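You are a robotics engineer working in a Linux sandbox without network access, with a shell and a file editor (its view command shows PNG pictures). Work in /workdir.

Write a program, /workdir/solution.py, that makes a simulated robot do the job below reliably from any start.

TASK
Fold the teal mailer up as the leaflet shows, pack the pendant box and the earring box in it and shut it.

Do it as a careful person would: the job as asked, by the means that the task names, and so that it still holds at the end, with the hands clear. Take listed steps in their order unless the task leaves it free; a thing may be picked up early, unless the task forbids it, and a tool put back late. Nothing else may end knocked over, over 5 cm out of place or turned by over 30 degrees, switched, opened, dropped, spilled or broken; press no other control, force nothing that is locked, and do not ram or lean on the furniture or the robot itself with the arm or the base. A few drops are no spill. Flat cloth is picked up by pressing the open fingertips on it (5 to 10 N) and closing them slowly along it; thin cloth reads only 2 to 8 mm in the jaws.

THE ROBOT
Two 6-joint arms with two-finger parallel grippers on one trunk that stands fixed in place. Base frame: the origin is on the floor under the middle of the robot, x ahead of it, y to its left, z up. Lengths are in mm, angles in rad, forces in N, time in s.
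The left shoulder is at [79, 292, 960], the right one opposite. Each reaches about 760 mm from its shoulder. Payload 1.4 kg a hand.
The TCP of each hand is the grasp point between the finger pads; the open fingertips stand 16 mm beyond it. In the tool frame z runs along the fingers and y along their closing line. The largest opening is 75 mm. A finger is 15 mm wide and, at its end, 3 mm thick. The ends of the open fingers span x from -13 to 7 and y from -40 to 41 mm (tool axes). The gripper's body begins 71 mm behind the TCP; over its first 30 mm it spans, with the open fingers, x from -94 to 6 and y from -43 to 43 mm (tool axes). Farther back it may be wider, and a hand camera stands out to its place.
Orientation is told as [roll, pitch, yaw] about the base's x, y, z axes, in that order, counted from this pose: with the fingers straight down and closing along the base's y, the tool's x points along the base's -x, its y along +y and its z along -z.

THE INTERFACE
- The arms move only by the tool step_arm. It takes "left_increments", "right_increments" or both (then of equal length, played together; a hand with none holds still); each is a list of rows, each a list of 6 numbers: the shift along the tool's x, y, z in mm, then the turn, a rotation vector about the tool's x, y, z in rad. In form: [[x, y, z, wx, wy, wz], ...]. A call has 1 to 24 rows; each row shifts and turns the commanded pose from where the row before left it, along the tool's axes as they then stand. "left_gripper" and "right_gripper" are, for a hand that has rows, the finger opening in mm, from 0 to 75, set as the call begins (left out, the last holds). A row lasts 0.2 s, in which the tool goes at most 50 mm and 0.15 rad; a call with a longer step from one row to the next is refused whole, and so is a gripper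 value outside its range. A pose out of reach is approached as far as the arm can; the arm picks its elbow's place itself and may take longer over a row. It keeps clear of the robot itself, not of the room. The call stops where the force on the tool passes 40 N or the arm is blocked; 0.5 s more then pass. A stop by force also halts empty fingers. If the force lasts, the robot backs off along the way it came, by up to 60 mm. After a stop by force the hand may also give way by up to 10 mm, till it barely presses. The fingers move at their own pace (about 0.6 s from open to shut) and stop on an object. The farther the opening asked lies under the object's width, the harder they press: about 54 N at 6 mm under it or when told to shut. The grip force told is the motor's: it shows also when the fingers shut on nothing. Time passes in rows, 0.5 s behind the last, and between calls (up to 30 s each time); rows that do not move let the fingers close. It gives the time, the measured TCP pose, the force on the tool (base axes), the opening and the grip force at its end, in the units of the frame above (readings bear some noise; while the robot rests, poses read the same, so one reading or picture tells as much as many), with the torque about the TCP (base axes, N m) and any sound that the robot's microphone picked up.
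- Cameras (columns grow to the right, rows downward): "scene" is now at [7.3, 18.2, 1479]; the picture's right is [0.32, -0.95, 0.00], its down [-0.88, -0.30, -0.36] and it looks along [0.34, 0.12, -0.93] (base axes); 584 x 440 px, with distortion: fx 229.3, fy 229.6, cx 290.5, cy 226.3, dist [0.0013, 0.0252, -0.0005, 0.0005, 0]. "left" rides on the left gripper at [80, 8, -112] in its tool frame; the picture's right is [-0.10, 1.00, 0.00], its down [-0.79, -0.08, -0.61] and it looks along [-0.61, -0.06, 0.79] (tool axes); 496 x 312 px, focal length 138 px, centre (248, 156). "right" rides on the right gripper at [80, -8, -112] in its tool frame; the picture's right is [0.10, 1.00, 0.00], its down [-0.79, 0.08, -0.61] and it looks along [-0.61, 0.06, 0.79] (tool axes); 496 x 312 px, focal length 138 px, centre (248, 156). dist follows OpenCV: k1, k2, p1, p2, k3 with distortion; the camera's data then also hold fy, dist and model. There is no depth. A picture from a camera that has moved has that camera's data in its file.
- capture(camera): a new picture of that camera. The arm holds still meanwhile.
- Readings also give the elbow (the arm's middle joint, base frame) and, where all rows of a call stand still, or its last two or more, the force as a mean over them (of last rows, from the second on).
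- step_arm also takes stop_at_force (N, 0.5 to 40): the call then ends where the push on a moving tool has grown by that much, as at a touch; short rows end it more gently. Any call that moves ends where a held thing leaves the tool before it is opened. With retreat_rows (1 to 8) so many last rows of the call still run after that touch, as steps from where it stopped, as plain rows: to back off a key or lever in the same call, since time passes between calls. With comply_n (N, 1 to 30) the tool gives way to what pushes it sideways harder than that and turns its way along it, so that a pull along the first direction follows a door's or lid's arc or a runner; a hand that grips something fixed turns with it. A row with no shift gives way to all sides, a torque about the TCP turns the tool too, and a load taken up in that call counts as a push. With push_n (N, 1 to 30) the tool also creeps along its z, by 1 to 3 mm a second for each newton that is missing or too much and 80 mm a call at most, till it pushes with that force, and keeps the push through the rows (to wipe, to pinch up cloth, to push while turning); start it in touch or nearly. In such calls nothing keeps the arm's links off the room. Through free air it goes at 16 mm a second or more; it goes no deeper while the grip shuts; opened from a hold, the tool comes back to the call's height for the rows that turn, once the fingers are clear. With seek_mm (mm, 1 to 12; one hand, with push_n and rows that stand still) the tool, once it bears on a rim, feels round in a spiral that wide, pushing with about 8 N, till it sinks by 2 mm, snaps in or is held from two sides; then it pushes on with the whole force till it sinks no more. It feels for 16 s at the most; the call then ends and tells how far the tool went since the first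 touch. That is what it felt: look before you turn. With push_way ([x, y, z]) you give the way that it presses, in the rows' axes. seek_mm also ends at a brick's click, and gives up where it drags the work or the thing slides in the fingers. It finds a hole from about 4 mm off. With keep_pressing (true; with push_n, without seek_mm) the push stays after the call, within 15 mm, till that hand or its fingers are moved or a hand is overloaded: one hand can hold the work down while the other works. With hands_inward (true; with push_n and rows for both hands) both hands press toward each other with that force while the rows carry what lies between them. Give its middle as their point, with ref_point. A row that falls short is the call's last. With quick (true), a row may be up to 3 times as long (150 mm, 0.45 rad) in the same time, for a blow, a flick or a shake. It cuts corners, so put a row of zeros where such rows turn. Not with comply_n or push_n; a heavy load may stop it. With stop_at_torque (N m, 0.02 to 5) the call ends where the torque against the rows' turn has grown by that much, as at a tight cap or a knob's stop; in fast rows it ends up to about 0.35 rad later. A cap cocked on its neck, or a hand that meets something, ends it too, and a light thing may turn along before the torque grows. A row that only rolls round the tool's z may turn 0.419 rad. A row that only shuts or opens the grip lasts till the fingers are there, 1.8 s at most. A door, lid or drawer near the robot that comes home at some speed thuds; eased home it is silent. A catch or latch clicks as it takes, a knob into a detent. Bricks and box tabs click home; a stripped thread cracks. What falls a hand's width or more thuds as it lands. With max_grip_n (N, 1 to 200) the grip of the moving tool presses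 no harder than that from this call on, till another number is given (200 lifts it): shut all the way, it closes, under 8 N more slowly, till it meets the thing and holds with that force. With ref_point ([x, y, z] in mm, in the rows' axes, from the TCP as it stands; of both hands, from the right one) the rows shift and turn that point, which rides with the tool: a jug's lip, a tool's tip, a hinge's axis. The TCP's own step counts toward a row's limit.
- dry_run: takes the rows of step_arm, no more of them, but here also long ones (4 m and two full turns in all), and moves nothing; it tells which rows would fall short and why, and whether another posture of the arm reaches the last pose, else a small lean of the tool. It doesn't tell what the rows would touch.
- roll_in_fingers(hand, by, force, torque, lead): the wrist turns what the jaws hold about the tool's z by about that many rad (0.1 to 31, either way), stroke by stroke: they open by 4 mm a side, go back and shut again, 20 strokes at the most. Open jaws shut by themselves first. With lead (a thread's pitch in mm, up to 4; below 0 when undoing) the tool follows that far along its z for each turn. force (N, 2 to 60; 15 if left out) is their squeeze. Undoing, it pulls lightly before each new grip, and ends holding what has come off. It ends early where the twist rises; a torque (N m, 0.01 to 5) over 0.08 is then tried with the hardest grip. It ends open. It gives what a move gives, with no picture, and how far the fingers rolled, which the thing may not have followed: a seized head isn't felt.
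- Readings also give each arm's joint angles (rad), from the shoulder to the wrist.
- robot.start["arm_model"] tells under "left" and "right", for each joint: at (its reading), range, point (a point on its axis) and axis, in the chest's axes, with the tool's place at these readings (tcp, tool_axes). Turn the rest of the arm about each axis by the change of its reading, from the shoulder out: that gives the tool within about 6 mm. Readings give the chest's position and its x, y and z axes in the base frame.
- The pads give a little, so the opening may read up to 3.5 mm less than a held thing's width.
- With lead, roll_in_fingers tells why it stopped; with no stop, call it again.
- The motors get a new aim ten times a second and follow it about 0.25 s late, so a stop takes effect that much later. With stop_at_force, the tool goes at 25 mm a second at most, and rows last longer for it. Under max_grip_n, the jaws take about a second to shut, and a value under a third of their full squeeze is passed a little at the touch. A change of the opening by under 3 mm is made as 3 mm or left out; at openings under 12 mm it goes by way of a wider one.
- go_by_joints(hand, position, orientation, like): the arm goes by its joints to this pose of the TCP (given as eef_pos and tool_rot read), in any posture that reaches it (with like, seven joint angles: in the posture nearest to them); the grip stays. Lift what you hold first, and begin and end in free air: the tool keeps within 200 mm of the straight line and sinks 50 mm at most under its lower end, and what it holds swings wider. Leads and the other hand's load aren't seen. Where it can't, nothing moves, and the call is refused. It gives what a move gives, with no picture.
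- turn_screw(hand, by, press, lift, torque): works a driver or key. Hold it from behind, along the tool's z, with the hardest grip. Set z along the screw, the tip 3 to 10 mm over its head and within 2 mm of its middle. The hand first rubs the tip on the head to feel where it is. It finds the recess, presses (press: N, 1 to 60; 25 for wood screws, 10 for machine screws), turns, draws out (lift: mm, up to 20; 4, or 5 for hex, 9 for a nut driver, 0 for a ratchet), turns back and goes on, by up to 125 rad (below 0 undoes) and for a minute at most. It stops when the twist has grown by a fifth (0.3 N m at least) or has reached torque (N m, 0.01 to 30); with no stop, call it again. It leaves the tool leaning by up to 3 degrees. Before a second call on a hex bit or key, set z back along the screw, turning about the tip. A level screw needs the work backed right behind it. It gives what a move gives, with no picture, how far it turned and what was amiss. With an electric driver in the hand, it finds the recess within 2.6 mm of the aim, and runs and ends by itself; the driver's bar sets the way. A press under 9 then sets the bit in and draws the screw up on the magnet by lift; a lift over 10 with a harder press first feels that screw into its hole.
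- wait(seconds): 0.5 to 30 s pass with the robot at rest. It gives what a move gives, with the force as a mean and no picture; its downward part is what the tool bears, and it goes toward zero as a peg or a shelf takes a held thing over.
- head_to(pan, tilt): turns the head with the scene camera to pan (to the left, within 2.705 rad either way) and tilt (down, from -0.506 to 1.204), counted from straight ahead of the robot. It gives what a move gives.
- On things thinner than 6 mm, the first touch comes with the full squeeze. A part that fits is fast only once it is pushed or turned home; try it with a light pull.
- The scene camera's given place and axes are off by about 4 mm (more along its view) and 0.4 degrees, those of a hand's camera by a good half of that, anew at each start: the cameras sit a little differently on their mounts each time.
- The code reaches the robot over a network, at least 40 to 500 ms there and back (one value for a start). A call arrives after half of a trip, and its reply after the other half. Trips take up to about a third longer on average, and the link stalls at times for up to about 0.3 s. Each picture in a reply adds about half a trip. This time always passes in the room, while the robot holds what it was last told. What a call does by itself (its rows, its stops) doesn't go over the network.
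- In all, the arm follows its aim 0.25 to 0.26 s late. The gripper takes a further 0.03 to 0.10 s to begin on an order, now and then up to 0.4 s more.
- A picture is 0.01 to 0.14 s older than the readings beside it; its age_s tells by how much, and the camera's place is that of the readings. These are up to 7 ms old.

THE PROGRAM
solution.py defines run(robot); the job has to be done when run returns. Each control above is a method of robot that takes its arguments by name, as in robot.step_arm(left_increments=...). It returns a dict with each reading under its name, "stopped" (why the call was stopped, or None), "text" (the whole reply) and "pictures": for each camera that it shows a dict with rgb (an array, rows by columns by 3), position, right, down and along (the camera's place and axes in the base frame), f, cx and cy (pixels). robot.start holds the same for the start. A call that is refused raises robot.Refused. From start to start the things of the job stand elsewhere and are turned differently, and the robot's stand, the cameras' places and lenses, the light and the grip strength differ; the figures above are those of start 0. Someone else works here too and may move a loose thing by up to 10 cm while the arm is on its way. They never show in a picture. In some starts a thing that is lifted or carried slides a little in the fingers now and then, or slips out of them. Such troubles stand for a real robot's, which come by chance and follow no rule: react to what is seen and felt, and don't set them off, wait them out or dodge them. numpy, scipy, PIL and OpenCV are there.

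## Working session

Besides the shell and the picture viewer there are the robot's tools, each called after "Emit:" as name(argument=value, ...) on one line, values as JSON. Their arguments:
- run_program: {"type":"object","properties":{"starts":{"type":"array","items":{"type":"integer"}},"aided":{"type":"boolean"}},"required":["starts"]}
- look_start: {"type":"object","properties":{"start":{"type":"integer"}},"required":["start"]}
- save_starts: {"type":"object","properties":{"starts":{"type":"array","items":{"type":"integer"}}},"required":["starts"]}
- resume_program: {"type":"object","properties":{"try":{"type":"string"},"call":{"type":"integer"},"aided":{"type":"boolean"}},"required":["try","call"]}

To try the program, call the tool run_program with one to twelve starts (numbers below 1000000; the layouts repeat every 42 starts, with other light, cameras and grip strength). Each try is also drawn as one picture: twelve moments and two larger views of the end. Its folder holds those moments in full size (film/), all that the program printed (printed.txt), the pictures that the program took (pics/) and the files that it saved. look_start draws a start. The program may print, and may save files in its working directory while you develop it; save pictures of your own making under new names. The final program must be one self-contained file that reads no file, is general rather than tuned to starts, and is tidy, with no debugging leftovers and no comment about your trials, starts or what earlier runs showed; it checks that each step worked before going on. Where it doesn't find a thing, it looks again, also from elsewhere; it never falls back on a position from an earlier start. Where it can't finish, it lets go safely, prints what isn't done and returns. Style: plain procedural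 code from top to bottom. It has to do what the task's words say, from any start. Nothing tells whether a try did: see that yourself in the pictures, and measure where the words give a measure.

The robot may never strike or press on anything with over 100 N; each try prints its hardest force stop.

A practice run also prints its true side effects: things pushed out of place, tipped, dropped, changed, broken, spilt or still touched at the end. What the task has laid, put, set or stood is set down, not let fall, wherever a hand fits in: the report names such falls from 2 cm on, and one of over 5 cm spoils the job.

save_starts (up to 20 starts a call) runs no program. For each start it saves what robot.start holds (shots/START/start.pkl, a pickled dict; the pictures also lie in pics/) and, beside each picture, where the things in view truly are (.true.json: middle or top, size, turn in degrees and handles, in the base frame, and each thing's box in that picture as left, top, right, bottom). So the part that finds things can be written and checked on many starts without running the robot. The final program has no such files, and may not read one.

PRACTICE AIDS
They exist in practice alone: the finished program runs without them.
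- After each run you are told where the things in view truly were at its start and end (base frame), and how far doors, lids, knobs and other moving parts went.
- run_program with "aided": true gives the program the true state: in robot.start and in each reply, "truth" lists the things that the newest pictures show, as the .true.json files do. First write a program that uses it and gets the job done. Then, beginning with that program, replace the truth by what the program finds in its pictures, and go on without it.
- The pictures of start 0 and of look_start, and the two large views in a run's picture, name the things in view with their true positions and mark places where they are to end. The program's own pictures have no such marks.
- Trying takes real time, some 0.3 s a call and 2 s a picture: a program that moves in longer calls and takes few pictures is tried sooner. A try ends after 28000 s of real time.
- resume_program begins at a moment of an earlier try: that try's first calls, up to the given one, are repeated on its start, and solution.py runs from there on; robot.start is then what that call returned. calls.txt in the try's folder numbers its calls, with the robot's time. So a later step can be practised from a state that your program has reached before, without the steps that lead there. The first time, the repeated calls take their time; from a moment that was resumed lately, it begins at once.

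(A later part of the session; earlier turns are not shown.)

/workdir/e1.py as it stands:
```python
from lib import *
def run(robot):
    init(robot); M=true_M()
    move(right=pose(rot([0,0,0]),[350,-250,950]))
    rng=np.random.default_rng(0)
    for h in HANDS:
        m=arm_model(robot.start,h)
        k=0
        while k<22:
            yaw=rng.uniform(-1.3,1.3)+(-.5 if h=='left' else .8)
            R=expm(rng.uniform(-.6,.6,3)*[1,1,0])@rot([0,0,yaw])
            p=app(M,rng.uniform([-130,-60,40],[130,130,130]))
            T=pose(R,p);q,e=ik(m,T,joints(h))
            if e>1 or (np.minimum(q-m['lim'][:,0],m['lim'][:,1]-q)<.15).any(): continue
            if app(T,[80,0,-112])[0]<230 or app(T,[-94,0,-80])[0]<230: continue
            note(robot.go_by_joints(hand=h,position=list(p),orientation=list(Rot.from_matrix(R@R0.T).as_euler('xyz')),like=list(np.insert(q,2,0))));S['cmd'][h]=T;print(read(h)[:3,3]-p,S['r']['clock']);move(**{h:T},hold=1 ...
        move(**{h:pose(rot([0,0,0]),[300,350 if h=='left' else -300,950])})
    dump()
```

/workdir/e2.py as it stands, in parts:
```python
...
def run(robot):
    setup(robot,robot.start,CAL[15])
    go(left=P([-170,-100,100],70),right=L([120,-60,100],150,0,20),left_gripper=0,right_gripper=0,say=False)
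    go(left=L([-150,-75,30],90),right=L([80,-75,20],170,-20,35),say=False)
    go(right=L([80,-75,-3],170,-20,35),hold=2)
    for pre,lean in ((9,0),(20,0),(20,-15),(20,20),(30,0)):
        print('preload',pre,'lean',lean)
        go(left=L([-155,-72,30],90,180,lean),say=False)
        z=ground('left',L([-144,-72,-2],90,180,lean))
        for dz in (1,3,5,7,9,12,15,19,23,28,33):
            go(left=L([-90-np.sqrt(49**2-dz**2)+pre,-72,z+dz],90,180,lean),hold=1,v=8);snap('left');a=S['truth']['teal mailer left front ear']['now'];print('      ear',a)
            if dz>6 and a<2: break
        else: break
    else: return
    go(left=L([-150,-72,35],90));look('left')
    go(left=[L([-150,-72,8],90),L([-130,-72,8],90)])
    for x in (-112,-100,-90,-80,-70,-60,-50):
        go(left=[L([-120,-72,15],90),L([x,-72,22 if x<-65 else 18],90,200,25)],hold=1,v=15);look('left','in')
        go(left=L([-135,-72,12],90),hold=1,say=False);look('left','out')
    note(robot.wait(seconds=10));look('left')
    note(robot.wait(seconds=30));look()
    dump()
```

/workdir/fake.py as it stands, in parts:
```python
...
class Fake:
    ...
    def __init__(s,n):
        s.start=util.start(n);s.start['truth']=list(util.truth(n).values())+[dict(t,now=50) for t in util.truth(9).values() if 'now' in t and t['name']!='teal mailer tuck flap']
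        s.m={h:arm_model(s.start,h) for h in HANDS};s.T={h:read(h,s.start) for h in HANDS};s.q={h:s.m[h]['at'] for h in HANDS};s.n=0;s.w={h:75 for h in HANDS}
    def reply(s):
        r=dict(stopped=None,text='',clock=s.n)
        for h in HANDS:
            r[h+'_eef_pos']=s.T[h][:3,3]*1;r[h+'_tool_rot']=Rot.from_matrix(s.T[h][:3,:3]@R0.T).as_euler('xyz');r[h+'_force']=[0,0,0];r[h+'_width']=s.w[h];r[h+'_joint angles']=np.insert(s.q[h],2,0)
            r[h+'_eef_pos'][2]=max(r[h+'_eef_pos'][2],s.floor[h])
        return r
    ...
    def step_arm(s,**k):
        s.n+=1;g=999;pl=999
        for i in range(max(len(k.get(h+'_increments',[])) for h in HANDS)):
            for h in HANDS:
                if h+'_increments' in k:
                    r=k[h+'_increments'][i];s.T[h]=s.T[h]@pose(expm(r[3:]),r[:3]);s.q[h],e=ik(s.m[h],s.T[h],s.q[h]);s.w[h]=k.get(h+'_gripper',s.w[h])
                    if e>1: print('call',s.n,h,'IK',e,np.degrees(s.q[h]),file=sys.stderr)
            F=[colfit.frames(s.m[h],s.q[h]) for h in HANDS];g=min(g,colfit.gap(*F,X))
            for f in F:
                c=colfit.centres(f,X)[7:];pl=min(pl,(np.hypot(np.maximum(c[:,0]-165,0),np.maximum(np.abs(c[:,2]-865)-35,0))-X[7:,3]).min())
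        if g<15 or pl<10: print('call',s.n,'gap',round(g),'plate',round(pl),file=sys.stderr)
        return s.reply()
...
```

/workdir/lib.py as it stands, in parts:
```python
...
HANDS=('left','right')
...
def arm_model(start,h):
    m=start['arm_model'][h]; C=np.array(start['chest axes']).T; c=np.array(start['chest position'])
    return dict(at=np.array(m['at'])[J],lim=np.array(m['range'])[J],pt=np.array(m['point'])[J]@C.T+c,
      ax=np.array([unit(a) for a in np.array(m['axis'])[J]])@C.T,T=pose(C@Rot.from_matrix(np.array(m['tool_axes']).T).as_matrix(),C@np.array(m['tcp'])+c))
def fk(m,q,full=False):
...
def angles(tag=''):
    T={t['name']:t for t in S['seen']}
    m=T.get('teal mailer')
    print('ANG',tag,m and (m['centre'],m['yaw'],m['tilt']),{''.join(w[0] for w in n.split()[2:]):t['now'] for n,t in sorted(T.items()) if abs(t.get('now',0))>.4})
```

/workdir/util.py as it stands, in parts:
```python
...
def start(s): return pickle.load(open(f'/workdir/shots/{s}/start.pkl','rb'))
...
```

```bash
cd /workdir; ls runs/*/ | grep -v '^$' | head -0; grep -l leaflet runs/*/printed.txt | head; ls runs/005_start2/pics runs/006_start2/pics runs/004_start14/pics | head -70
```

```text
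runs/004_start14/pics:
000_left.json
000_left.png
000_right.json
000_right.png
000_scene.json
000_scene.png

runs/005_start2/pics:
000_left.json
000_left.png
000_right.json
000_right.png
000_scene.json
000_scene.png
026_scene.json
026_scene.png
027_left.json
027_left.png
028_right.json
028_right.png
030_right.json
030_right.png
032_right.json
032_right.png
033_left.json
033_left.png
036_right.json
036_right.png
038_right.json
038_right.png
039_scene.json
039_scene.png

runs/006_start2/pics:
000_left.json
000_left.png
000_right.json
000_right.png
000_scene.json
000_scene.png
005_right.json
005_right.png
007_right.json
007_right.png
010_right.json
010_right.png
012_right.json
012_right.png
019_left.json
019_left.png
```

View /workdir/runs/016_start15/film.png

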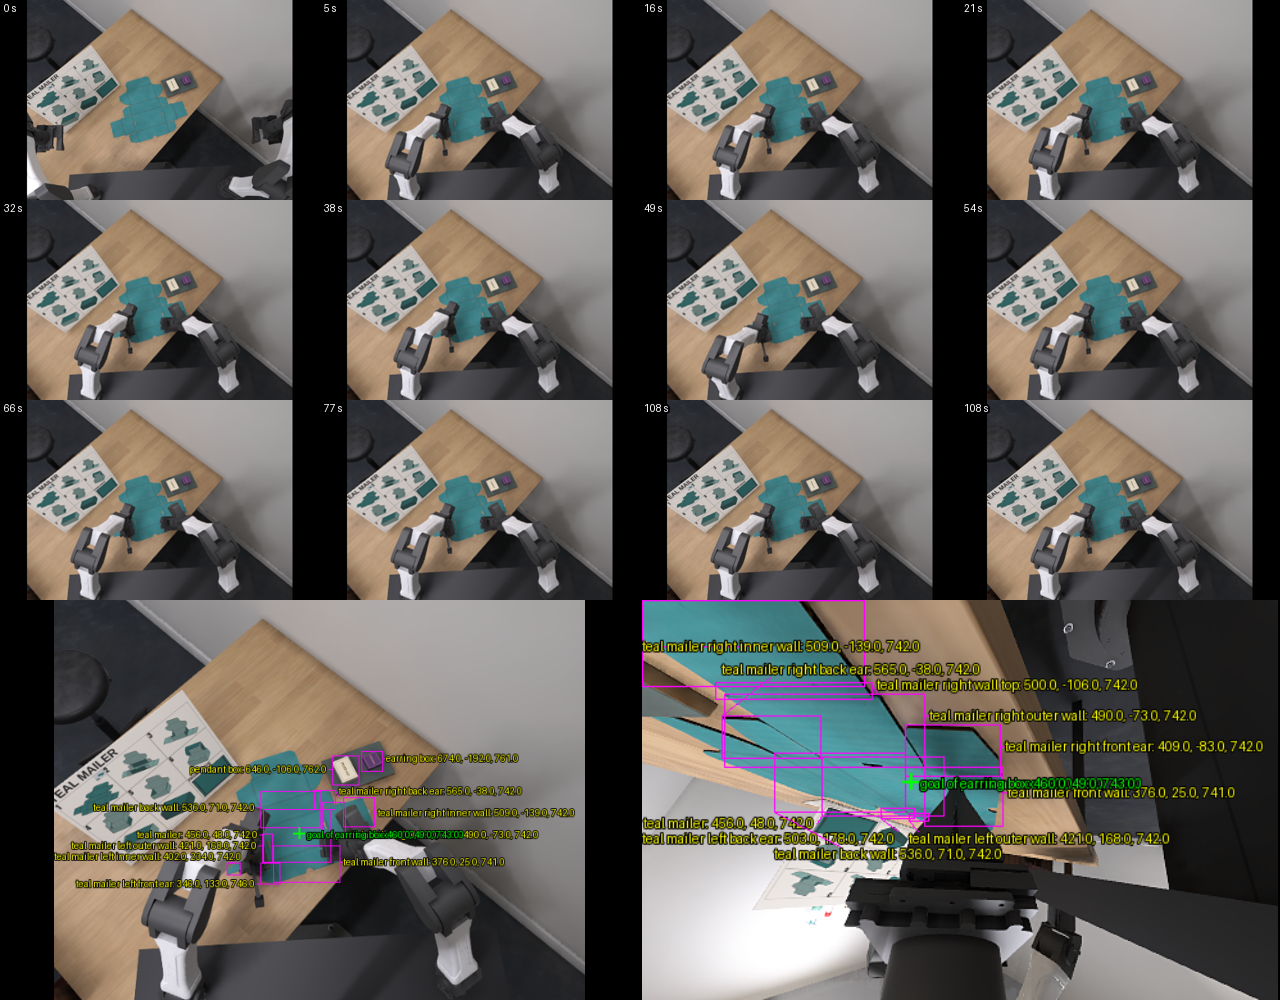

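```bash
cd /workdir; cat > tmp/am.py <<'E'
import sys; sys.path.insert(0,'/workdir')
from lib import *
import util
np.set_printoptions(precision=3,suppress=True)
for s in (15,0):
  st=util.start(s)
  for h in HANDS:
    m=arm_model(st,h)
    q=np.array([0,0,0,0,np.pi/2,0.])
    T,A,P=fk(m,q,True)
    print(s,h,st['chest position']);print(np.c_[A,P,np.degrees(m['lim'])]);print(T)
print(np.load('spheres.npy').round().tolist())
print({k:v for k,v in st.items() if k not in('pictures','arm_model','text')}.keys())
E
python3 tmp/am.py
```

```text
15 left [-0.1, -0.2, 960.1]
[[   0.       0.      -1.      59.9    299.8    919.2   -148.     173.   ]
 [  -0.       1.       0.      79.882  299.772  960.1    -88.     118.   ]
 [  -0.       1.       0.      79.911  299.737 1224.12     2.     175.   ]
 [  -0.       1.       0.      19.974  299.785 1469.203  -88.      88.   ]
 [  -1.      -0.       0.     -19.5    299.788 1543.2      2.     178.   ]
 [  -0.       0.      -1.      20.091  299.817 1578.504 -118.     118.   ]]
[[   1.      -0.       0.      64.051]
 [   0.       1.      -0.     299.768]
 [  -0.       0.       1.    1709.452]
 [   0.       0.       0.       1.   ]]
15 right [-0.1, -0.2, 960.1]
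[[   0.       0.       1.      59.9   -300.2    919.2   -148.     173.   ]
 [   0.       1.       0.      79.861 -300.199  960.1    -88.     118.   ]
 [   0.       1.      -0.      79.903 -300.208 1224.092    2.     175.   ]
 [   0.       1.      -0.      19.909 -300.204 1469.102  -88.      88.   ]
 [   1.      -0.       0.     -19.622 -300.188 1543.08     2.     178.   ]
 [  -0.       0.       1.      19.915 -300.192 1578.407 -118.     118.   ]]
[[   1.       0.      -0.      63.895]
 [  -0.       1.       0.    -300.192]
 [   0.      -0.       1.    1709.428]
 [   0.       0.       0.       1.   ]]
0 left [0.2, 0.0, 960.0]
[[   0.       0.      -1.      60.08   300.024  919.1   -148.     173.   ]
 [  -0.       1.       0.      80.042  300.005  960.     -88.     118.   ]
 [  -0.       1.      -0.      80.067  300.027 1224.017    2.     175.   ]
 [  -0.       1.      -0.      20.109  299.96  1469.079  -88.      88.   ]
 [  -1.      -0.       0.     -19.327  299.977 1543.021    2.     178.   ]
 [  -0.      -0.      -1.      20.09   299.975 1578.381 -118.     118.   ]]
[[   1.      -0.       0.      64.152]
 [   0.       1.       0.     300.006]
 [  -0.      -0.       1.    1709.363]
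 [   0.       0.       0.       1.   ]]
0 right [0.2, 0.0, 960.0]
[[   0.       0.       1.      60.32  -299.976  919.1   -148.     173.   ]
 [  -0.       1.       0.      80.322 -299.915  960.     -88.     118.   ]
 [  -0.       1.      -0.      80.312 -299.93  1224.013    2.     175.   ]
 [  -0.       1.      -0.      20.314 -299.954 1468.939  -88.      88.   ]
 [   1.       0.       0.     -19.221 -300.008 1542.972    2.     178.   ]
 [  -0.       0.       1.      20.214 -299.956 1578.242 -118.     118.   ]]
[[   1.      -0.       0.      64.293]
 [   0.       1.       0.    -299.919]
 [  -0.      -0.       1.    1709.294]
 [   0.       0.       0.       1.   ]]
[[0.0, 0.0, 0.0, 50.0], [-190.0, 0.0, 15.0, 40.0], [-130.0, 0.0, 10.0, 34.0], [-65.0, -1.0, 5.0, 36.0], [-0.0, 0.0, -0.0, 40.0], [7.0, 14.0, 1.0, 43.0], [6.0, -17.0, -3.0, 35.0], [-3.0, -6.0, -2.0, 29.0], [23.0, 1.0, 4.0, 39.0], [-39.0, -5.0, 39.0, 40.0], [3.0, -2.0, -30.0, 36.0], [-1.0, 8.0, -2.0, 26.0], [-39.0, 3.0, -119.0, 18.0], [-89.0, 26.0, -88.0, 12.0], [-87.0, -30.0, -86.0, 6.0], [-13.0, 24.0, -83.0, 9.0], [-13.0, -24.0, -82.0, 8.0], [-4.0, 63.0, -50.0, 9.0], [-14.0, -57.0, -62.0, 12.0], [0.0, 42.0, -16.0, 11.0], [-7.0, -35.0, -3.0, 9.0], [98.0, -2.0, -118.0, 6.0], [29.0, -0.0, -120.0, 11.0]]
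dict_keys(['stopped', 'clock', 'left_eef_pos', 'left_tool_rot', 'left_force', 'left_ft_torque', 'left_width', 'left_grasp_force', 'left_joint angles', 'left_elbow', 'right_eef_pos', 'right_tool_rot', 'right_force', 'right_ft_torque', 'right_width', 'right_grasp_force', 'right_joint angles', 'right_elbow', 'chest position', 'chest axes', 'head pan, tilt'])
```

```bash
cd /workdir; mkdir -p old; mv e1.py e2.py e3.py old/; cat > kin.py <<'E'
import numpy as np
import cv2
from scipy.spatial.transform import Rotation

HANDS = ('left', 'right')
TABLE = 740.0
S = {}


# ---------------------------------------------------------------- geometry

def turn(axis, degrees):
    """Rotation about a coordinate axis as 4x4; degrees may be an array."""
    a = np.radians(np.asarray(degrees, float))
    i, j = (axis + 1) % 3, (axis + 2) % 3
    T = np.zeros(a.shape + (4, 4)) + np.eye(4)
    T[..., i, i] = T[..., j, j] = np.cos(a)
    T[..., j, i] = np.sin(a)
    T[..., i, j] = -np.sin(a)
    return T


def shift(x, y=0.0, z=0.0):
    x, y, z = np.broadcast_arrays(x, y, z)
    T = np.zeros(x.shape + (4, 4)) + np.eye(4)
    T[..., 0, 3], T[..., 1, 3], T[..., 2, 3] = x, y, z
    return T


def pose(R, p):
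    R, p = np.asarray(R, float), np.asarray(p, float)
    T = np.zeros(np.broadcast_shapes(R.shape[:-2], p.shape[:-1]) + (4, 4)) + np.eye(4)
    T[..., :3, :3] = R[..., :3, :3]
    T[..., :3, 3] = p
    return T


def inv(T):
    R = np.swapaxes(T[..., :3, :3], -1, -2)
    return pose(R, -(R @ T[..., :3, 3:])[..., 0])


def apply(T, points):
    points = np.asarray(points, float)
    if points.ndim == 1:
        return T[..., :3, :3] @ points + T[..., :3, 3]
    return points @ np.swapaxes(T[..., :3, :3], -1, -2) + T[..., None, :3, 3]


def twist(v):
    """Pose from a shift (mm) and a rotation vector (rad)."""
    return pose(cv2.Rodrigues(np.array(v[3:6], float))[0], v[:3])


def untwist(T):
    return np.r_[T[:3, 3], Rotation.from_matrix(T[:3, :3]).as_rotvec()]


def unit(v):
    v = np.asarray(v, float)
    return v / (np.linalg.norm(v, axis=-1, keepdims=True) + 1e-12)


# ---------------------------------------------------------------- arms

DOWN = np.diag([-1.0, 1, -1, 1])
SIDE = {'left': 1, 'right': -1}
LOW = np.array([-148, -88, 2, -88, -88, -118.0])
HIGH = np.array([148, 118, 175, 88, 88, 118.0])
TOOL = shift(44, 0, 166.3)


def links(hand, q):
    """Frames of the six links for joint angles in degrees; the last one is the TCP."""
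    T = shift(60, 300 * SIDE[hand], 960) @ turn(2, q[..., 0])
    frames = [T]
    for k, offset, axis in ((1, (20, 0, 0), 1), (2, (0, 0, 264), 1), (3, (-60, 0, 245), 1), (4, (0, 0, 74), 0)):
        T = T @ shift(*offset) @ turn(axis, q[..., k])
        frames.append(T)
    return np.stack(frames + [T @ turn(2, q[..., 5]) @ TOOL], -3)


def forward(hand, q):
    return links(hand, q)[..., 5, :, :]


def inverse(hand, T):
    """Joint angles for TCP poses; a pose out of reach gives a stretched elbow beyond its limit."""
    wrist = (T @ inv(TOOL))[..., :3, 3] - [60, 300 * SIDE[hand], 960]
    q0 = np.arctan2(wrist[..., 1], wrist[..., 0])
    R = turn(2, -np.degrees(q0)) @ T
    pitch = np.arctan2(R[..., 0, 2], R[..., 2, 2]) % (2 * np.pi)
    r = np.hypot(wrist[..., 0], wrist[..., 1]) - 20 - 74 * np.sin(pitch)
    z = wrist[..., 2] - 74 * np.cos(pitch)
    fore = np.hypot(60, 245)
    bend = np.arccos(np.clip((r * r + z * z - 264 ** 2 - fore ** 2) / (2 * 264 * fore), -1, 1))
    q1 = np.arctan2(r, z) - np.arctan2(fore * np.sin(bend), 264 + fore * np.cos(bend))
    q2 = np.where(bend > 0.1, bend + np.arctan2(60, 245), -1.0)
    q4 = -np.arcsin(np.clip(R[..., 1, 2], -1, 1))
    return np.degrees(np.stack([q0, q1, q2, pitch - q1 - q2, q4, np.arctan2(R[..., 1, 0], R[..., 1, 1])], -1))


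def jacobian(hand, q, point):
    """Motion of a point (mm) and of the hand (rad) per rad of each joint."""
    F = links(hand, q)
    axes = np.array([F[k, :3, a] for k, a in enumerate((2, 1, 1, 1, 0, 2))])
    origins = F[[0, 1, 2, 3, 4, 4], :3, 3]
    return np.vstack([np.cross(axes, point - origins).T, axes.T])


def reading(reply, hand):
    R = Rotation.from_euler('xyz', reply[hand + '_tool_rot']).as_matrix()
    return pose(R, reply[hand + '_eef_pos']) @ DOWN
E
cat > tmp/k1.py <<'E'
import sys,pickle; sys.path.insert(0,'/workdir')
from kin import *
np.set_printoptions(precision=2,suppress=True,linewidth=200)
for run in ('016','015','007'):
  try: L=pickle.load(open(f'runs/{run}_start15/log.pkl','rb'))
  except Exception as e: print(e);continue
  for h in HANDS:
    D=[];TA=[];E=[]
    for e in L:
        r=e['r'];T=reading(r,h);q=inverse(h,T);qc=inverse(h,e['cmd'][h])
        j=np.degrees(np.array(r[h+'_joint angles'])[[0,1,3,4,5,6]]);j[4]-=90
        if h=='left': j*=[-1,1,1,1,-1,-1]
        E.append(q-j)
        Jm=jacobian(h,q,T[:3,3]);tau=Jm[:3].T@r[h+'_force']/1000+Jm[3:].T@r[h+'_ft_torque']
        D.append(np.radians(q-qc));TA.append(tau)
    D=np.array(D);TA=np.array(TA)
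    print(run,h,'ik-read',np.mean(E,0),np.std(E,0))
    for k in range(6):
        A=np.c_[D[:,k],np.ones(len(D))];c=np.linalg.lstsq(A,TA[:,k],rcond=None)[0]
        print('  j',k,'K,b',c,'res',np.std(TA[:,k]-A@c).round(3),'range tau',TA[:,k].min().round(2),TA[:,k].max().round(2),'dq',np.degrees([D[:,k].min(),D[:,k].max()]))
E
python3 tmp/k1.py
```

```text
016 left ik-read [-0.   -0.   -0.01 -0.    0.    0.01] [0.04 0.04 0.06 0.06 0.04 0.05]
  j 0 K,b [163.13   0.46] res 0.59 range tau -0.26 3.09 dq [-0.21  0.54]
  j 1 K,b [17.36  0.48] res 0.336 range tau -0.17 1.29 dq [-0.28  0.71]
  j 2 K,b [136.83   0.74] res 0.662 range tau -0.9 3.11 dq [-0.41  0.44]
  j 3 K,b [6.98 0.27] res 0.38 range tau -0.56 2.0 dq [-0.7  11.97]
  j 4 K,b [10.79 -0.14] res 0.124 range tau -1.96 0.11 dq [-10.29   0.52]
  j 5 K,b [7.24 0.03] res 0.053 range tau -0.04 0.51 dq [-0.99  3.54]
016 right ik-read [ 0.   -0.    0.04 -0.05 -0.01 -0.  ] [0.03 0.04 0.05 0.08 0.06 0.05]
  j 0 K,b [170.32  -1.06] res 0.223 range tau -2.55 -1.18 dq [-0.31 -0.16]
  j 1 K,b [435.28   1.21] res 0.389 range tau -7.51 -5.16 dq [-1.14 -0.81]
  j 2 K,b [-42.69  -2.28] res 0.273 range tau -2.65 -1.44 dq [-0.42 -0.21]
  j 3 K,b [ 8.96 -0.31] res 0.122 range tau -0.44 0.24 dq [-0.11  2.47]
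  j 4 K,b [14.65 -0.04] res 0.086 range tau -0.27 0.35 dq [-0.61  1.12]
  j 5 K,b [20.97 -0.05] res 0.035 range tau -0.04 0.16 dq [0.01 0.49]
[Errno 2] No such file or directory: 'runs/015_start15/log.pkl'
007 left ik-read [-0.01 -0.02  0.04 -0.02  0.02 -0.  ] [0.03 0.04 0.06 0.06 0.06 0.04]
  j 0 K,b [-25.08   0.02] res 0.243 range tau -0.65 0.57 dq [-0.06  0.12]
  j 1 K,b [-16.52  -0.04] res 0.239 range tau -0.58 0.6 dq [-0.5   0.46]
  j 2 K,b [76.13 -0.14] res 0.589 range tau -1.11 1.4 dq [-0.34  0.55]
  j 3 K,b [-26.7   -0.03] res 0.495 range tau -0.93 1.39 dq [-0.83  0.75]
  j 4 K,b [1.07 0.02] res 0.108 range tau -0.31 0.25 dq [-0.7   0.71]
  j 5 K,b [ 5.3  -0.01] res 0.061 range tau -0.2 0.12 dq [-0.59  0.55]
007 right ik-read [ 0.01 -0.01 -1.68  1.71 -0.   -0.  ] [ 0.03  0.06 11.   11.05  0.04  0.04]
  j 0 K,b [62.54  0.09] res 0.261 range tau -0.52 0.73 dq [-0.19  0.05]
  j 1 K,b [-9.67 -0.  ] res 0.355 range tau -1.17 0.76 dq [-1.4   0.46]
  j 2 K,b [110.72  -0.2 ] res 0.557 range tau -1.05 1.44 dq [-0.56  0.6 ]
  j 3 K,b [-36.16   0.05] res 0.498 range tau -1.17 1.25 dq [-0.76  1.62]
  j 4 K,b [ 3.43 -0.01] res 0.102 range tau -0.23 0.24 dq [-0.86  0.79]
  j 5 K,b [3.55 0.01] res 0.063 range tau -0.22 0.19 dq [-0.61  0.54]
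```

```bash
cd /workdir; cat > model.py <<'E'
from kin import *


# ---------------------------------------------------------------- the mailer
# Mailer frame: origin on the table under the middle of the base, x to the right, y toward the lid.

def blank():
    """Each panel: parent, a point of its crease, its outward direction and its outline, all as it lies flat."""
    def both(half):
        return half + [(-x, y) for x, y in half[::-1]]

    panels = {
        'base': (None, (0, 0), 0, both([(93.3, -51.5), (93.3, 51.5)])),
        'front wall': ('base', (0, -51.5), -90, both([(90, -114), (90, -51.5)])),
        'back wall': ('base', (0, 51.5), 90, both([(90, 51.5), (90, 114.4)])),
        'lid': ('back wall', (0, 114.4), 90, both([(82, 114.4), (82, 214)])),
        'tuck flap': ('lid', (0, 214), 90, both([(77, 214), (77, 252), (72, 265), (59, 270)]))}
    ear = [(90, 54), (137, 54), (137, 97.5), (112, 112), (90, 112)]
    for side, s in (('left ', -1), ('right ', 1)):
        for name, parent, point, outline in (
                ('front ear', 'front wall', (90, -83), [(x, -y) for x, y in ear[::-1]]),
                ('back ear', 'back wall', (90, 83), ear),
                ('outer wall', 'base', (93.3, 0), [(93.3, -52), (156.3, -52), (156.3, 52), (93.3, 52)]),
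                ('wall top', side + 'outer wall', (156.3, 0), [(156.3, -48.5), (163.3, -48.5), (163.3, 48.5), (156.3, 48.5)]),
                ('inner wall', side + 'wall top', (163.3, 0), [(163.3, -48.5), (224, -45.5), (224, 45.5), (163.3, 48.5)]),
                ('lid wing', 'lid', (82, 165), [(82, 115.5), (100, 122), (120, 138), (136, 159), (136, 186), (82, 205)])):
            panels[side + name] = (parent, (s * point[0], point[1]), 90 - 90 * s, [(s * x, y) for x, y in outline[::s]])
    return panels


BLANK = blank()
NAMES = list(BLANK)
INDEX = {name: i for i, name in enumerate(NAMES)}
PARENT = [INDEX.get(BLANK[name][0], -1) for name in NAMES]
FLAT = np.array([shift(*BLANK[name][1]) @ turn(2, BLANK[name][2]) for name in NAMES])
OUTLINE = [apply(inv(FLAT[i]), [(x, y, 0) for x, y in BLANK[name][3]])[:, :2] for i, name in enumerate(NAMES)]
CARD = 1.5


def borders(outline):
    """The lines round a convex outline as (nx, ny, c), positive outside, padded to eight."""
    d = unit(np.roll(outline, -1, 0) - outline)
    n = np.c_[d[:, 1], -d[:, 0]]
    return np.resize(np.c_[n, -(n * outline).sum(1)], (8, 3))


BORDER = np.array([borders(outline) for outline in OUTLINE])

# The estimate: the mailer's x, y and yaw, its creases, and for each arm the joints' offsets, a shift and the camera's seat.
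ARM = {'left': 19, 'right': 34}


def angle(name):
    return S['x'][2 + INDEX[name]]


def folded(**changes):
    return shape({name.replace('_', ' '): value for name, value in changes.items()})


def shape(changes=None):
    """The mailer's pose and creases as estimated, with some creases set to other angles."""
    x = S['x'][:19].copy()
    for name, value in (changes or {}).items():
        x[2 + INDEX[name]] = value
    return x


def mailer(x=None):
    x = S['x'] if x is None else x
    return shift(x[..., 0], x[..., 1], TABLE) @ turn(2, x[..., 2])


def panels(x):
    """Frames of all panels: x outward from the crease, y along it, z the way it folds."""
    x = np.asarray(x)
    frames = [mailer(x) @ shift(0, 0, CARD)]
    for i in range(1, len(NAMES)):
        frames.append(frames[PARENT[i]] @ inv(FLAT[PARENT[i]]) @ FLAT[i] @ turn(1, -x[..., 2 + i]))
    return np.stack(frames, -3)


def panel(name, x=None):
    return panels(shape() if x is None else x)[..., INDEX[name], :, :]


def card_distance(frames, points):
    """Distance of points (..., K, n, 3) from each panel of the K shapes: (..., K, panel, n)."""
    local = apply(inv(frames).astype(np.float32), points[..., None, :, :]).astype(np.float32)
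    outside = (local[..., :2] @ np.swapaxes(BORDER[..., :2], 1, 2).astype(np.float32) + BORDER[:, None, :, 2].astype(np.float32)).max(-1)
    return np.hypot(np.maximum(outside, 0), local[..., 2]) - CARD


# ---------------------------------------------------------------- shapes of the robot
# Hand poses below are those of the fingertips' end, with the tool's axes.

TIP = 16.0
ARM_BALLS = np.array([
    [1, 0, 0, 264, 50], [2, 0, 0, 60, 40], [2, -18, 0, 118, 36], [2, -40, 0, 182, 38], [2, -60, 0, 245, 42],
    [2, -60, 16, 250, 42], [2, -60, -16, 250, 42], [3, 0, 0, 74, 34], [3, -38, 0, 74, 40], [3, 20, 0, 74, 40],
    [3, -35, 0, 35, 38], [4, 0, 0, 0, 34], [4, 0, 0, 35, 32]])


def hand_balls(opening):
    """Balls (x, y, z, radius) that fill the hand."""
    balls = []
    for h, width, count in ((1.5, 12, 3), (7, 17, 3), (13, 22, 3), (20, 28, 3), (28, 34, 3), (38, 41, 3), (50, 50, 3), (62, 60, 3), (74, 80, 4)):
        r = 1.25 + 0.115 * h
        for x in np.linspace(6 - r, 6 - width + r, count):
            balls += [(x, s * (opening / 2 + r), -h, r) for s in (-1, 1)]
    balls += [(x, y, -98, 15) for x in (-8, -32, -56, -80) for y in (-29, 0, 29)]
    return np.array(balls + [(-44, 0, -130, 32), (10, 0, -135, 12), (45, 0, -138, 12), (92, 0, -132, 24)])


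def calibrated(hand, q):
    """True link frames for joint readings q."""
    c = S['x'][ARM[hand]:]
    return shift(*c[6:9]) @ links(hand, q + c[:6])


def tip_pose(hand, q):
    return calibrated(hand, q)[..., 5, :, :] @ shift(0, 0, TIP)


def joints_for(hand, T):
    c = S['x'][ARM[hand]:]
    return inverse(hand, shift(*-c[6:9]) @ T @ shift(0, 0, -TIP)) - c[:6]


def body(hand, q, opening):
    """Centres (..., n, 3) and radii of the balls of arm and hand, and how far each lies behind the fingertips."""
    F = calibrated(hand, q)
    G = F[..., ARM_BALLS[:, 0], :, :]
    arm = (G[..., :3, :3] @ ARM_BALLS[:, 1:4, None])[..., 0] + G[..., :3, 3]
    balls = hand_balls(opening)
    centres = np.concatenate([arm, apply(F[..., 5, :, :] @ shift(0, 0, TIP), balls[:, :3])], -2)
    return centres, np.r_[ARM_BALLS[:, 4], balls[:, 3]], np.r_[np.full(len(ARM_BALLS), 200), -balls[:, 2]]


def room(hand, q, opening, shapes=None, touching=False):
    """Least free room (mm) along joint paths (..., K, 6); the fingertips may be nearer to things when touching."""
    centres, radii, behind = body(hand, q, opening)
    slack = np.maximum(0, 16 - 0.3 * behind) * touching - radii
    free = centres[..., 2] - TABLE + slack
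    frames = panels(np.atleast_2d(shape() if shapes is None else shapes))
    free = np.minimum(free, card_distance(frames, centres).min(-2) + slack)
    for frame, half in S['things'].values():
        d = np.abs(apply(inv(frame), centres.reshape(-1, 3))) - half
        d = np.linalg.norm(np.maximum(d, 0), axis=1) + np.minimum(d.max(1), 0)
        free = np.minimum(free, d.reshape(free.shape) + slack)
    plate = np.hypot(np.maximum(centres[..., 0] - 172, 0), np.maximum(np.abs(centres[..., 2] - 865) - 42, 0))
    free = np.minimum(free, np.where(np.arange(len(radii)) > 3, plate - radii, 99))
    limits = 2.5 * np.minimum(q - LOW, HIGH - q).min(-1)
    return np.minimum(free.min(-1), limits).min(-1)


def arm_gap(hand, q, other_q):
    """Free room between the two arms, less a margin for the robot's own guard."""
    (a, ra, ha), (b, rb, hb) = body(hand, q, S['opening'][hand]), body(other(hand), other_q, S['opening'][other(hand)])
    keep = (ha > 70) | (np.arange(len(ha)) % 5 == 0)
    a, b = a[..., keep, :], b[..., keep, :]
    d = (a * a).sum(-1)[..., :, None] + (b * b).sum(-1)[..., None, :] - 2 * a @ np.swapaxes(b, -1, -2)
    return (np.sqrt(np.maximum(d, 0)) - ra[keep, None] - rb[keep]).min((-1, -2)) - 10


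def other(hand):
    return 'left' if hand == 'right' else 'right'
E
cat > motion.py <<'E'
from model import *


# ---------------------------------------------------------------- moving

STIFFNESS = np.array([100, 100, 100, 10, 10, 10.0])
RANDOM = np.random.default_rng(0)


class Trouble(Exception):
    """A step that could not be done."""


def note(reply):
    S['reply'] = reply
    S['q'] = {hand: inverse(hand, reading(reply, hand)) for hand in HANDS}
    return reply


def where(hand):
    return tip_pose(hand, S['q'][hand])


def sag(hand, q, force):
    """How far the soft joints have to be aimed past q for the fingertips to press with this force."""
    J = jacobian(hand, q, apply(forward(hand, q), [0, 0, TIP]))
    return np.degrees(J[:3].T @ force / 1000 / STIFFNESS)


def drive(paths, speed=40, rest=0, grip=None, **options):
    """Play joint paths, one for each hand in paths, at so many mm a row."""
    paths = {hand: np.vstack([S['aim'][hand], path]) for hand, path in paths.items()}
    count = max(len(path) for path in paths.values())
    paths = {hand: path[np.minimum(np.arange(count), len(path) - 1)] for hand, path in paths.items()}
    fine = np.linspace(0, count - 1, 12 * (count - 1) + 1)
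    need = np.zeros(len(fine) - 1)

    def at(path, t):
        return np.stack([np.interp(t, np.arange(count), path[:, j]) for j in range(6)], 1)

    for hand, path in paths.items():
        q = at(path, fine)
        T = forward(hand, q)
        step = inv(T[:-1]) @ T[1:]
        spin = Rotation.from_matrix(step[:, :3, :3]).magnitude()
        need = np.max([need, np.linalg.norm(step[:, :3, 3], axis=1) / speed, spin / min(0.14, speed / 90),
                       np.abs(np.diff(q, axis=0)).max(1) / 10], 0)
    clock = np.r_[0, np.cumsum(need + 1e-6)]
    t = np.interp(np.linspace(0, clock[-1], int(clock[-1]) + 2), clock, fine)
    t = np.r_[t, [count - 1] * rest]
    aims = {hand: at(path, t) for hand, path in paths.items()}
    for hand in paths if grip is not None else ():
        options[hand + '_gripper'] = S['opening'][hand] = float(grip)
    for first in range(0, len(t) - 1, 24):
        for hand, q in aims.items():
            T = forward(hand, q[first:first + 25])
            options[hand + '_increments'] = [untwist(step).tolist() for step in inv(T[:-1]) @ T[1:]]
            S['aim'][hand] = q[first:first + 25][-1]
        reply = note(S['robot'].step_arm(**options))
        if reply['stopped'] or 'out of reach' in reply['text']:
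            for hand in paths:
                S['aim'][hand] = S['q'][hand]
            print('stopped:', reply['stopped'], [l for l in reply['text'].split('\n') if 'reach' in l])
            return False
    return True


def between(A, B, count):
    spin = untwist(inv(A) @ B)[3:]
    return np.array([pose(A @ twist([0, 0, 0, *spin * t]), A[:3, 3] + t * (B - A)[:3, 3]) for t in np.linspace(0, 1, count + 1)[1:]])


def aim_along(hand, poses, forces=None):
    """Joint aims that take the fingertips straight through these poses, pressing with these forces."""
    poses = np.reshape(poses, (-1, 4, 4))
    forces = np.broadcast_to(np.zeros(3) if forces is None else forces, (len(poses), 3))
    last, last_force = S['goal'][hand]
    path = []
    for T, force in zip(poses, forces):
        for k, P in enumerate(between(last, T, 4)):
            q = joints_for(hand, P)
            path.append(np.clip(q + sag(hand, q, last_force + (force - last_force) * (k + 1) / 4), LOW + 1, HIGH - 1))
        last, last_force = T, force
    S['goal'][hand] = last, last_force
    return np.array(path)


def move(hand, poses, forces=None, **options):
    done = drive({hand: aim_along(hand, poses, forces)}, **options)
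    if not done:
        S['goal'][hand] = where(hand), np.zeros(3)
    return done


def settle(hand, goal, within=1.0, tries=3, **options):
    """Go to a pose in free air and take out what the joints' friction leaves."""
    aim = goal
    for _ in range(tries + 1):
        move(hand, aim, speed=20, **options)
        miss = (goal - where(hand))[:3, 3]
        if np.linalg.norm(miss) < within:
            break
        aim = shift(*np.clip(0.8 * miss, -6, 6)) @ aim


def route(hand, goal, opening):
    """A joint path to goal that keeps clear of everything, by up to two random by-points."""
    start = joints_for(hand, S['goal'][hand][0])

    def free(q):
        return np.minimum(room(hand, q[..., None, :], opening), arm_gap(hand, q, S['q'][other(hand)]))

    ends = free(np.array([start, goal]))
    ways = [[start, goal]]
    raised = [joints_for(hand, shift(0, 0, up) @ tip_pose(hand, q)) for q in (start, goal) for up in (50, 120)]
    ways += [[start, raised[i], raised[2 + j], goal] for i in (0, 1) for j in (0, 1)] + [[start, q, goal] for q in raised]
    for spread in (10, 20, 35, 50):
        for _ in range(60):
            centres = [start + (goal - start) * t for t in sorted(RANDOM.uniform(-0.1, 1.1, RANDOM.integers(1, 3)))]
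            noise = spread * RANDOM.normal(0, [0.6, 0.5, 0.5, 1, 1, 0.7], (2, 6))
            ways.append([start] + [c + [0, -spread / 2, 0, 0, 0, 0] + noise[0] + 0.5 * k * noise[1] for k, c in enumerate(centres)] + [goal])
        ways.sort(key=lambda way: np.abs(np.diff(way, axis=0)).max(1).sum())
        for way in ways:
            if free(np.array(way)).min() < min(ends.min(), 18) - 2:
                continue
            path = np.vstack([np.linspace(a, b, int(np.abs(b - a).max() / 2.5) + 3)[1:] for a, b in zip(way, way[1:])])
            tips = tip_pose(hand, np.vstack([start, path, goal]))[:, :3, 3]
            gone = np.cumsum(np.linalg.norm(np.diff(tips, axis=0), axis=1))
            need = np.minimum(np.minimum(ends[0] - 2 + 0.15 * gone, ends[1] - 2 + 0.15 * (gone[-1] - gone)), 18)[:-1]
            if (free(path[::4]) > need[::4]).all() and (free(path) > need).all():
                return path
        ways = []
    raise Trouble('no free way for the %s hand' % hand)


def travel(hand, goal, opening=None):
    opening = S['opening'][hand] if opening is None else opening
    path = route(hand, joints_for(hand, goal), opening)
    S['goal'][hand] = goal, np.zeros(3)
    if not drive({hand: path}, speed=45, grip=opening):
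        S['goal'][hand] = where(hand), np.zeros(3)
        raise Trouble('the %s hand was stopped on its way' % hand)


def stance(yaw, toward=0.0, lean=0.0):
    """A hand pointing down, its back toward yaw, its wrist leaning by lean toward that direction."""
    return turn(2, toward) @ turn(1, lean) @ turn(2, np.subtract(yaw, toward)) @ DOWN


def stances(count, lean=60):
    return stance(RANDOM.uniform(-180, 180, count), RANDOM.uniform(-180, 180, count), lean * np.sqrt(RANDOM.uniform(0, 1, count)))


def rate(hand, paths, opening, shapes=None, cost=0.0, keep=400):
    """The better ones of the candidate paths (N, K, 4, 4): their numbers, joint paths and marks, best first."""
    q = joints_for(hand, paths)
    cost = np.zeros(len(q)) + cost
    inside = np.minimum(q - LOW, HIGH - q).min((1, 2))
    good = np.flatnonzero((inside > 2) & (np.abs(np.diff(q, axis=1)).max((1, 2), initial=0) < 70))
    good = good[np.argsort(cost[good] - np.minimum(2.5 * inside[good], 14), kind='stable')][:keep]
    if not len(good):
        return good, q[good], np.zeros(0)
    free = np.concatenate([room(hand, q[part], opening, shapes, True) for part in np.array_split(good, len(good) // 40 + 1)])
    mark = np.minimum(free, 14) + 0.03 * np.minimum(inside[good], 25) - cost[good] + 2 * np.minimum(free - 5, 0)
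    order = np.argsort(-mark)
    return good[order], q[good[order]], mark[order]
E
```

```text
(no output)
```

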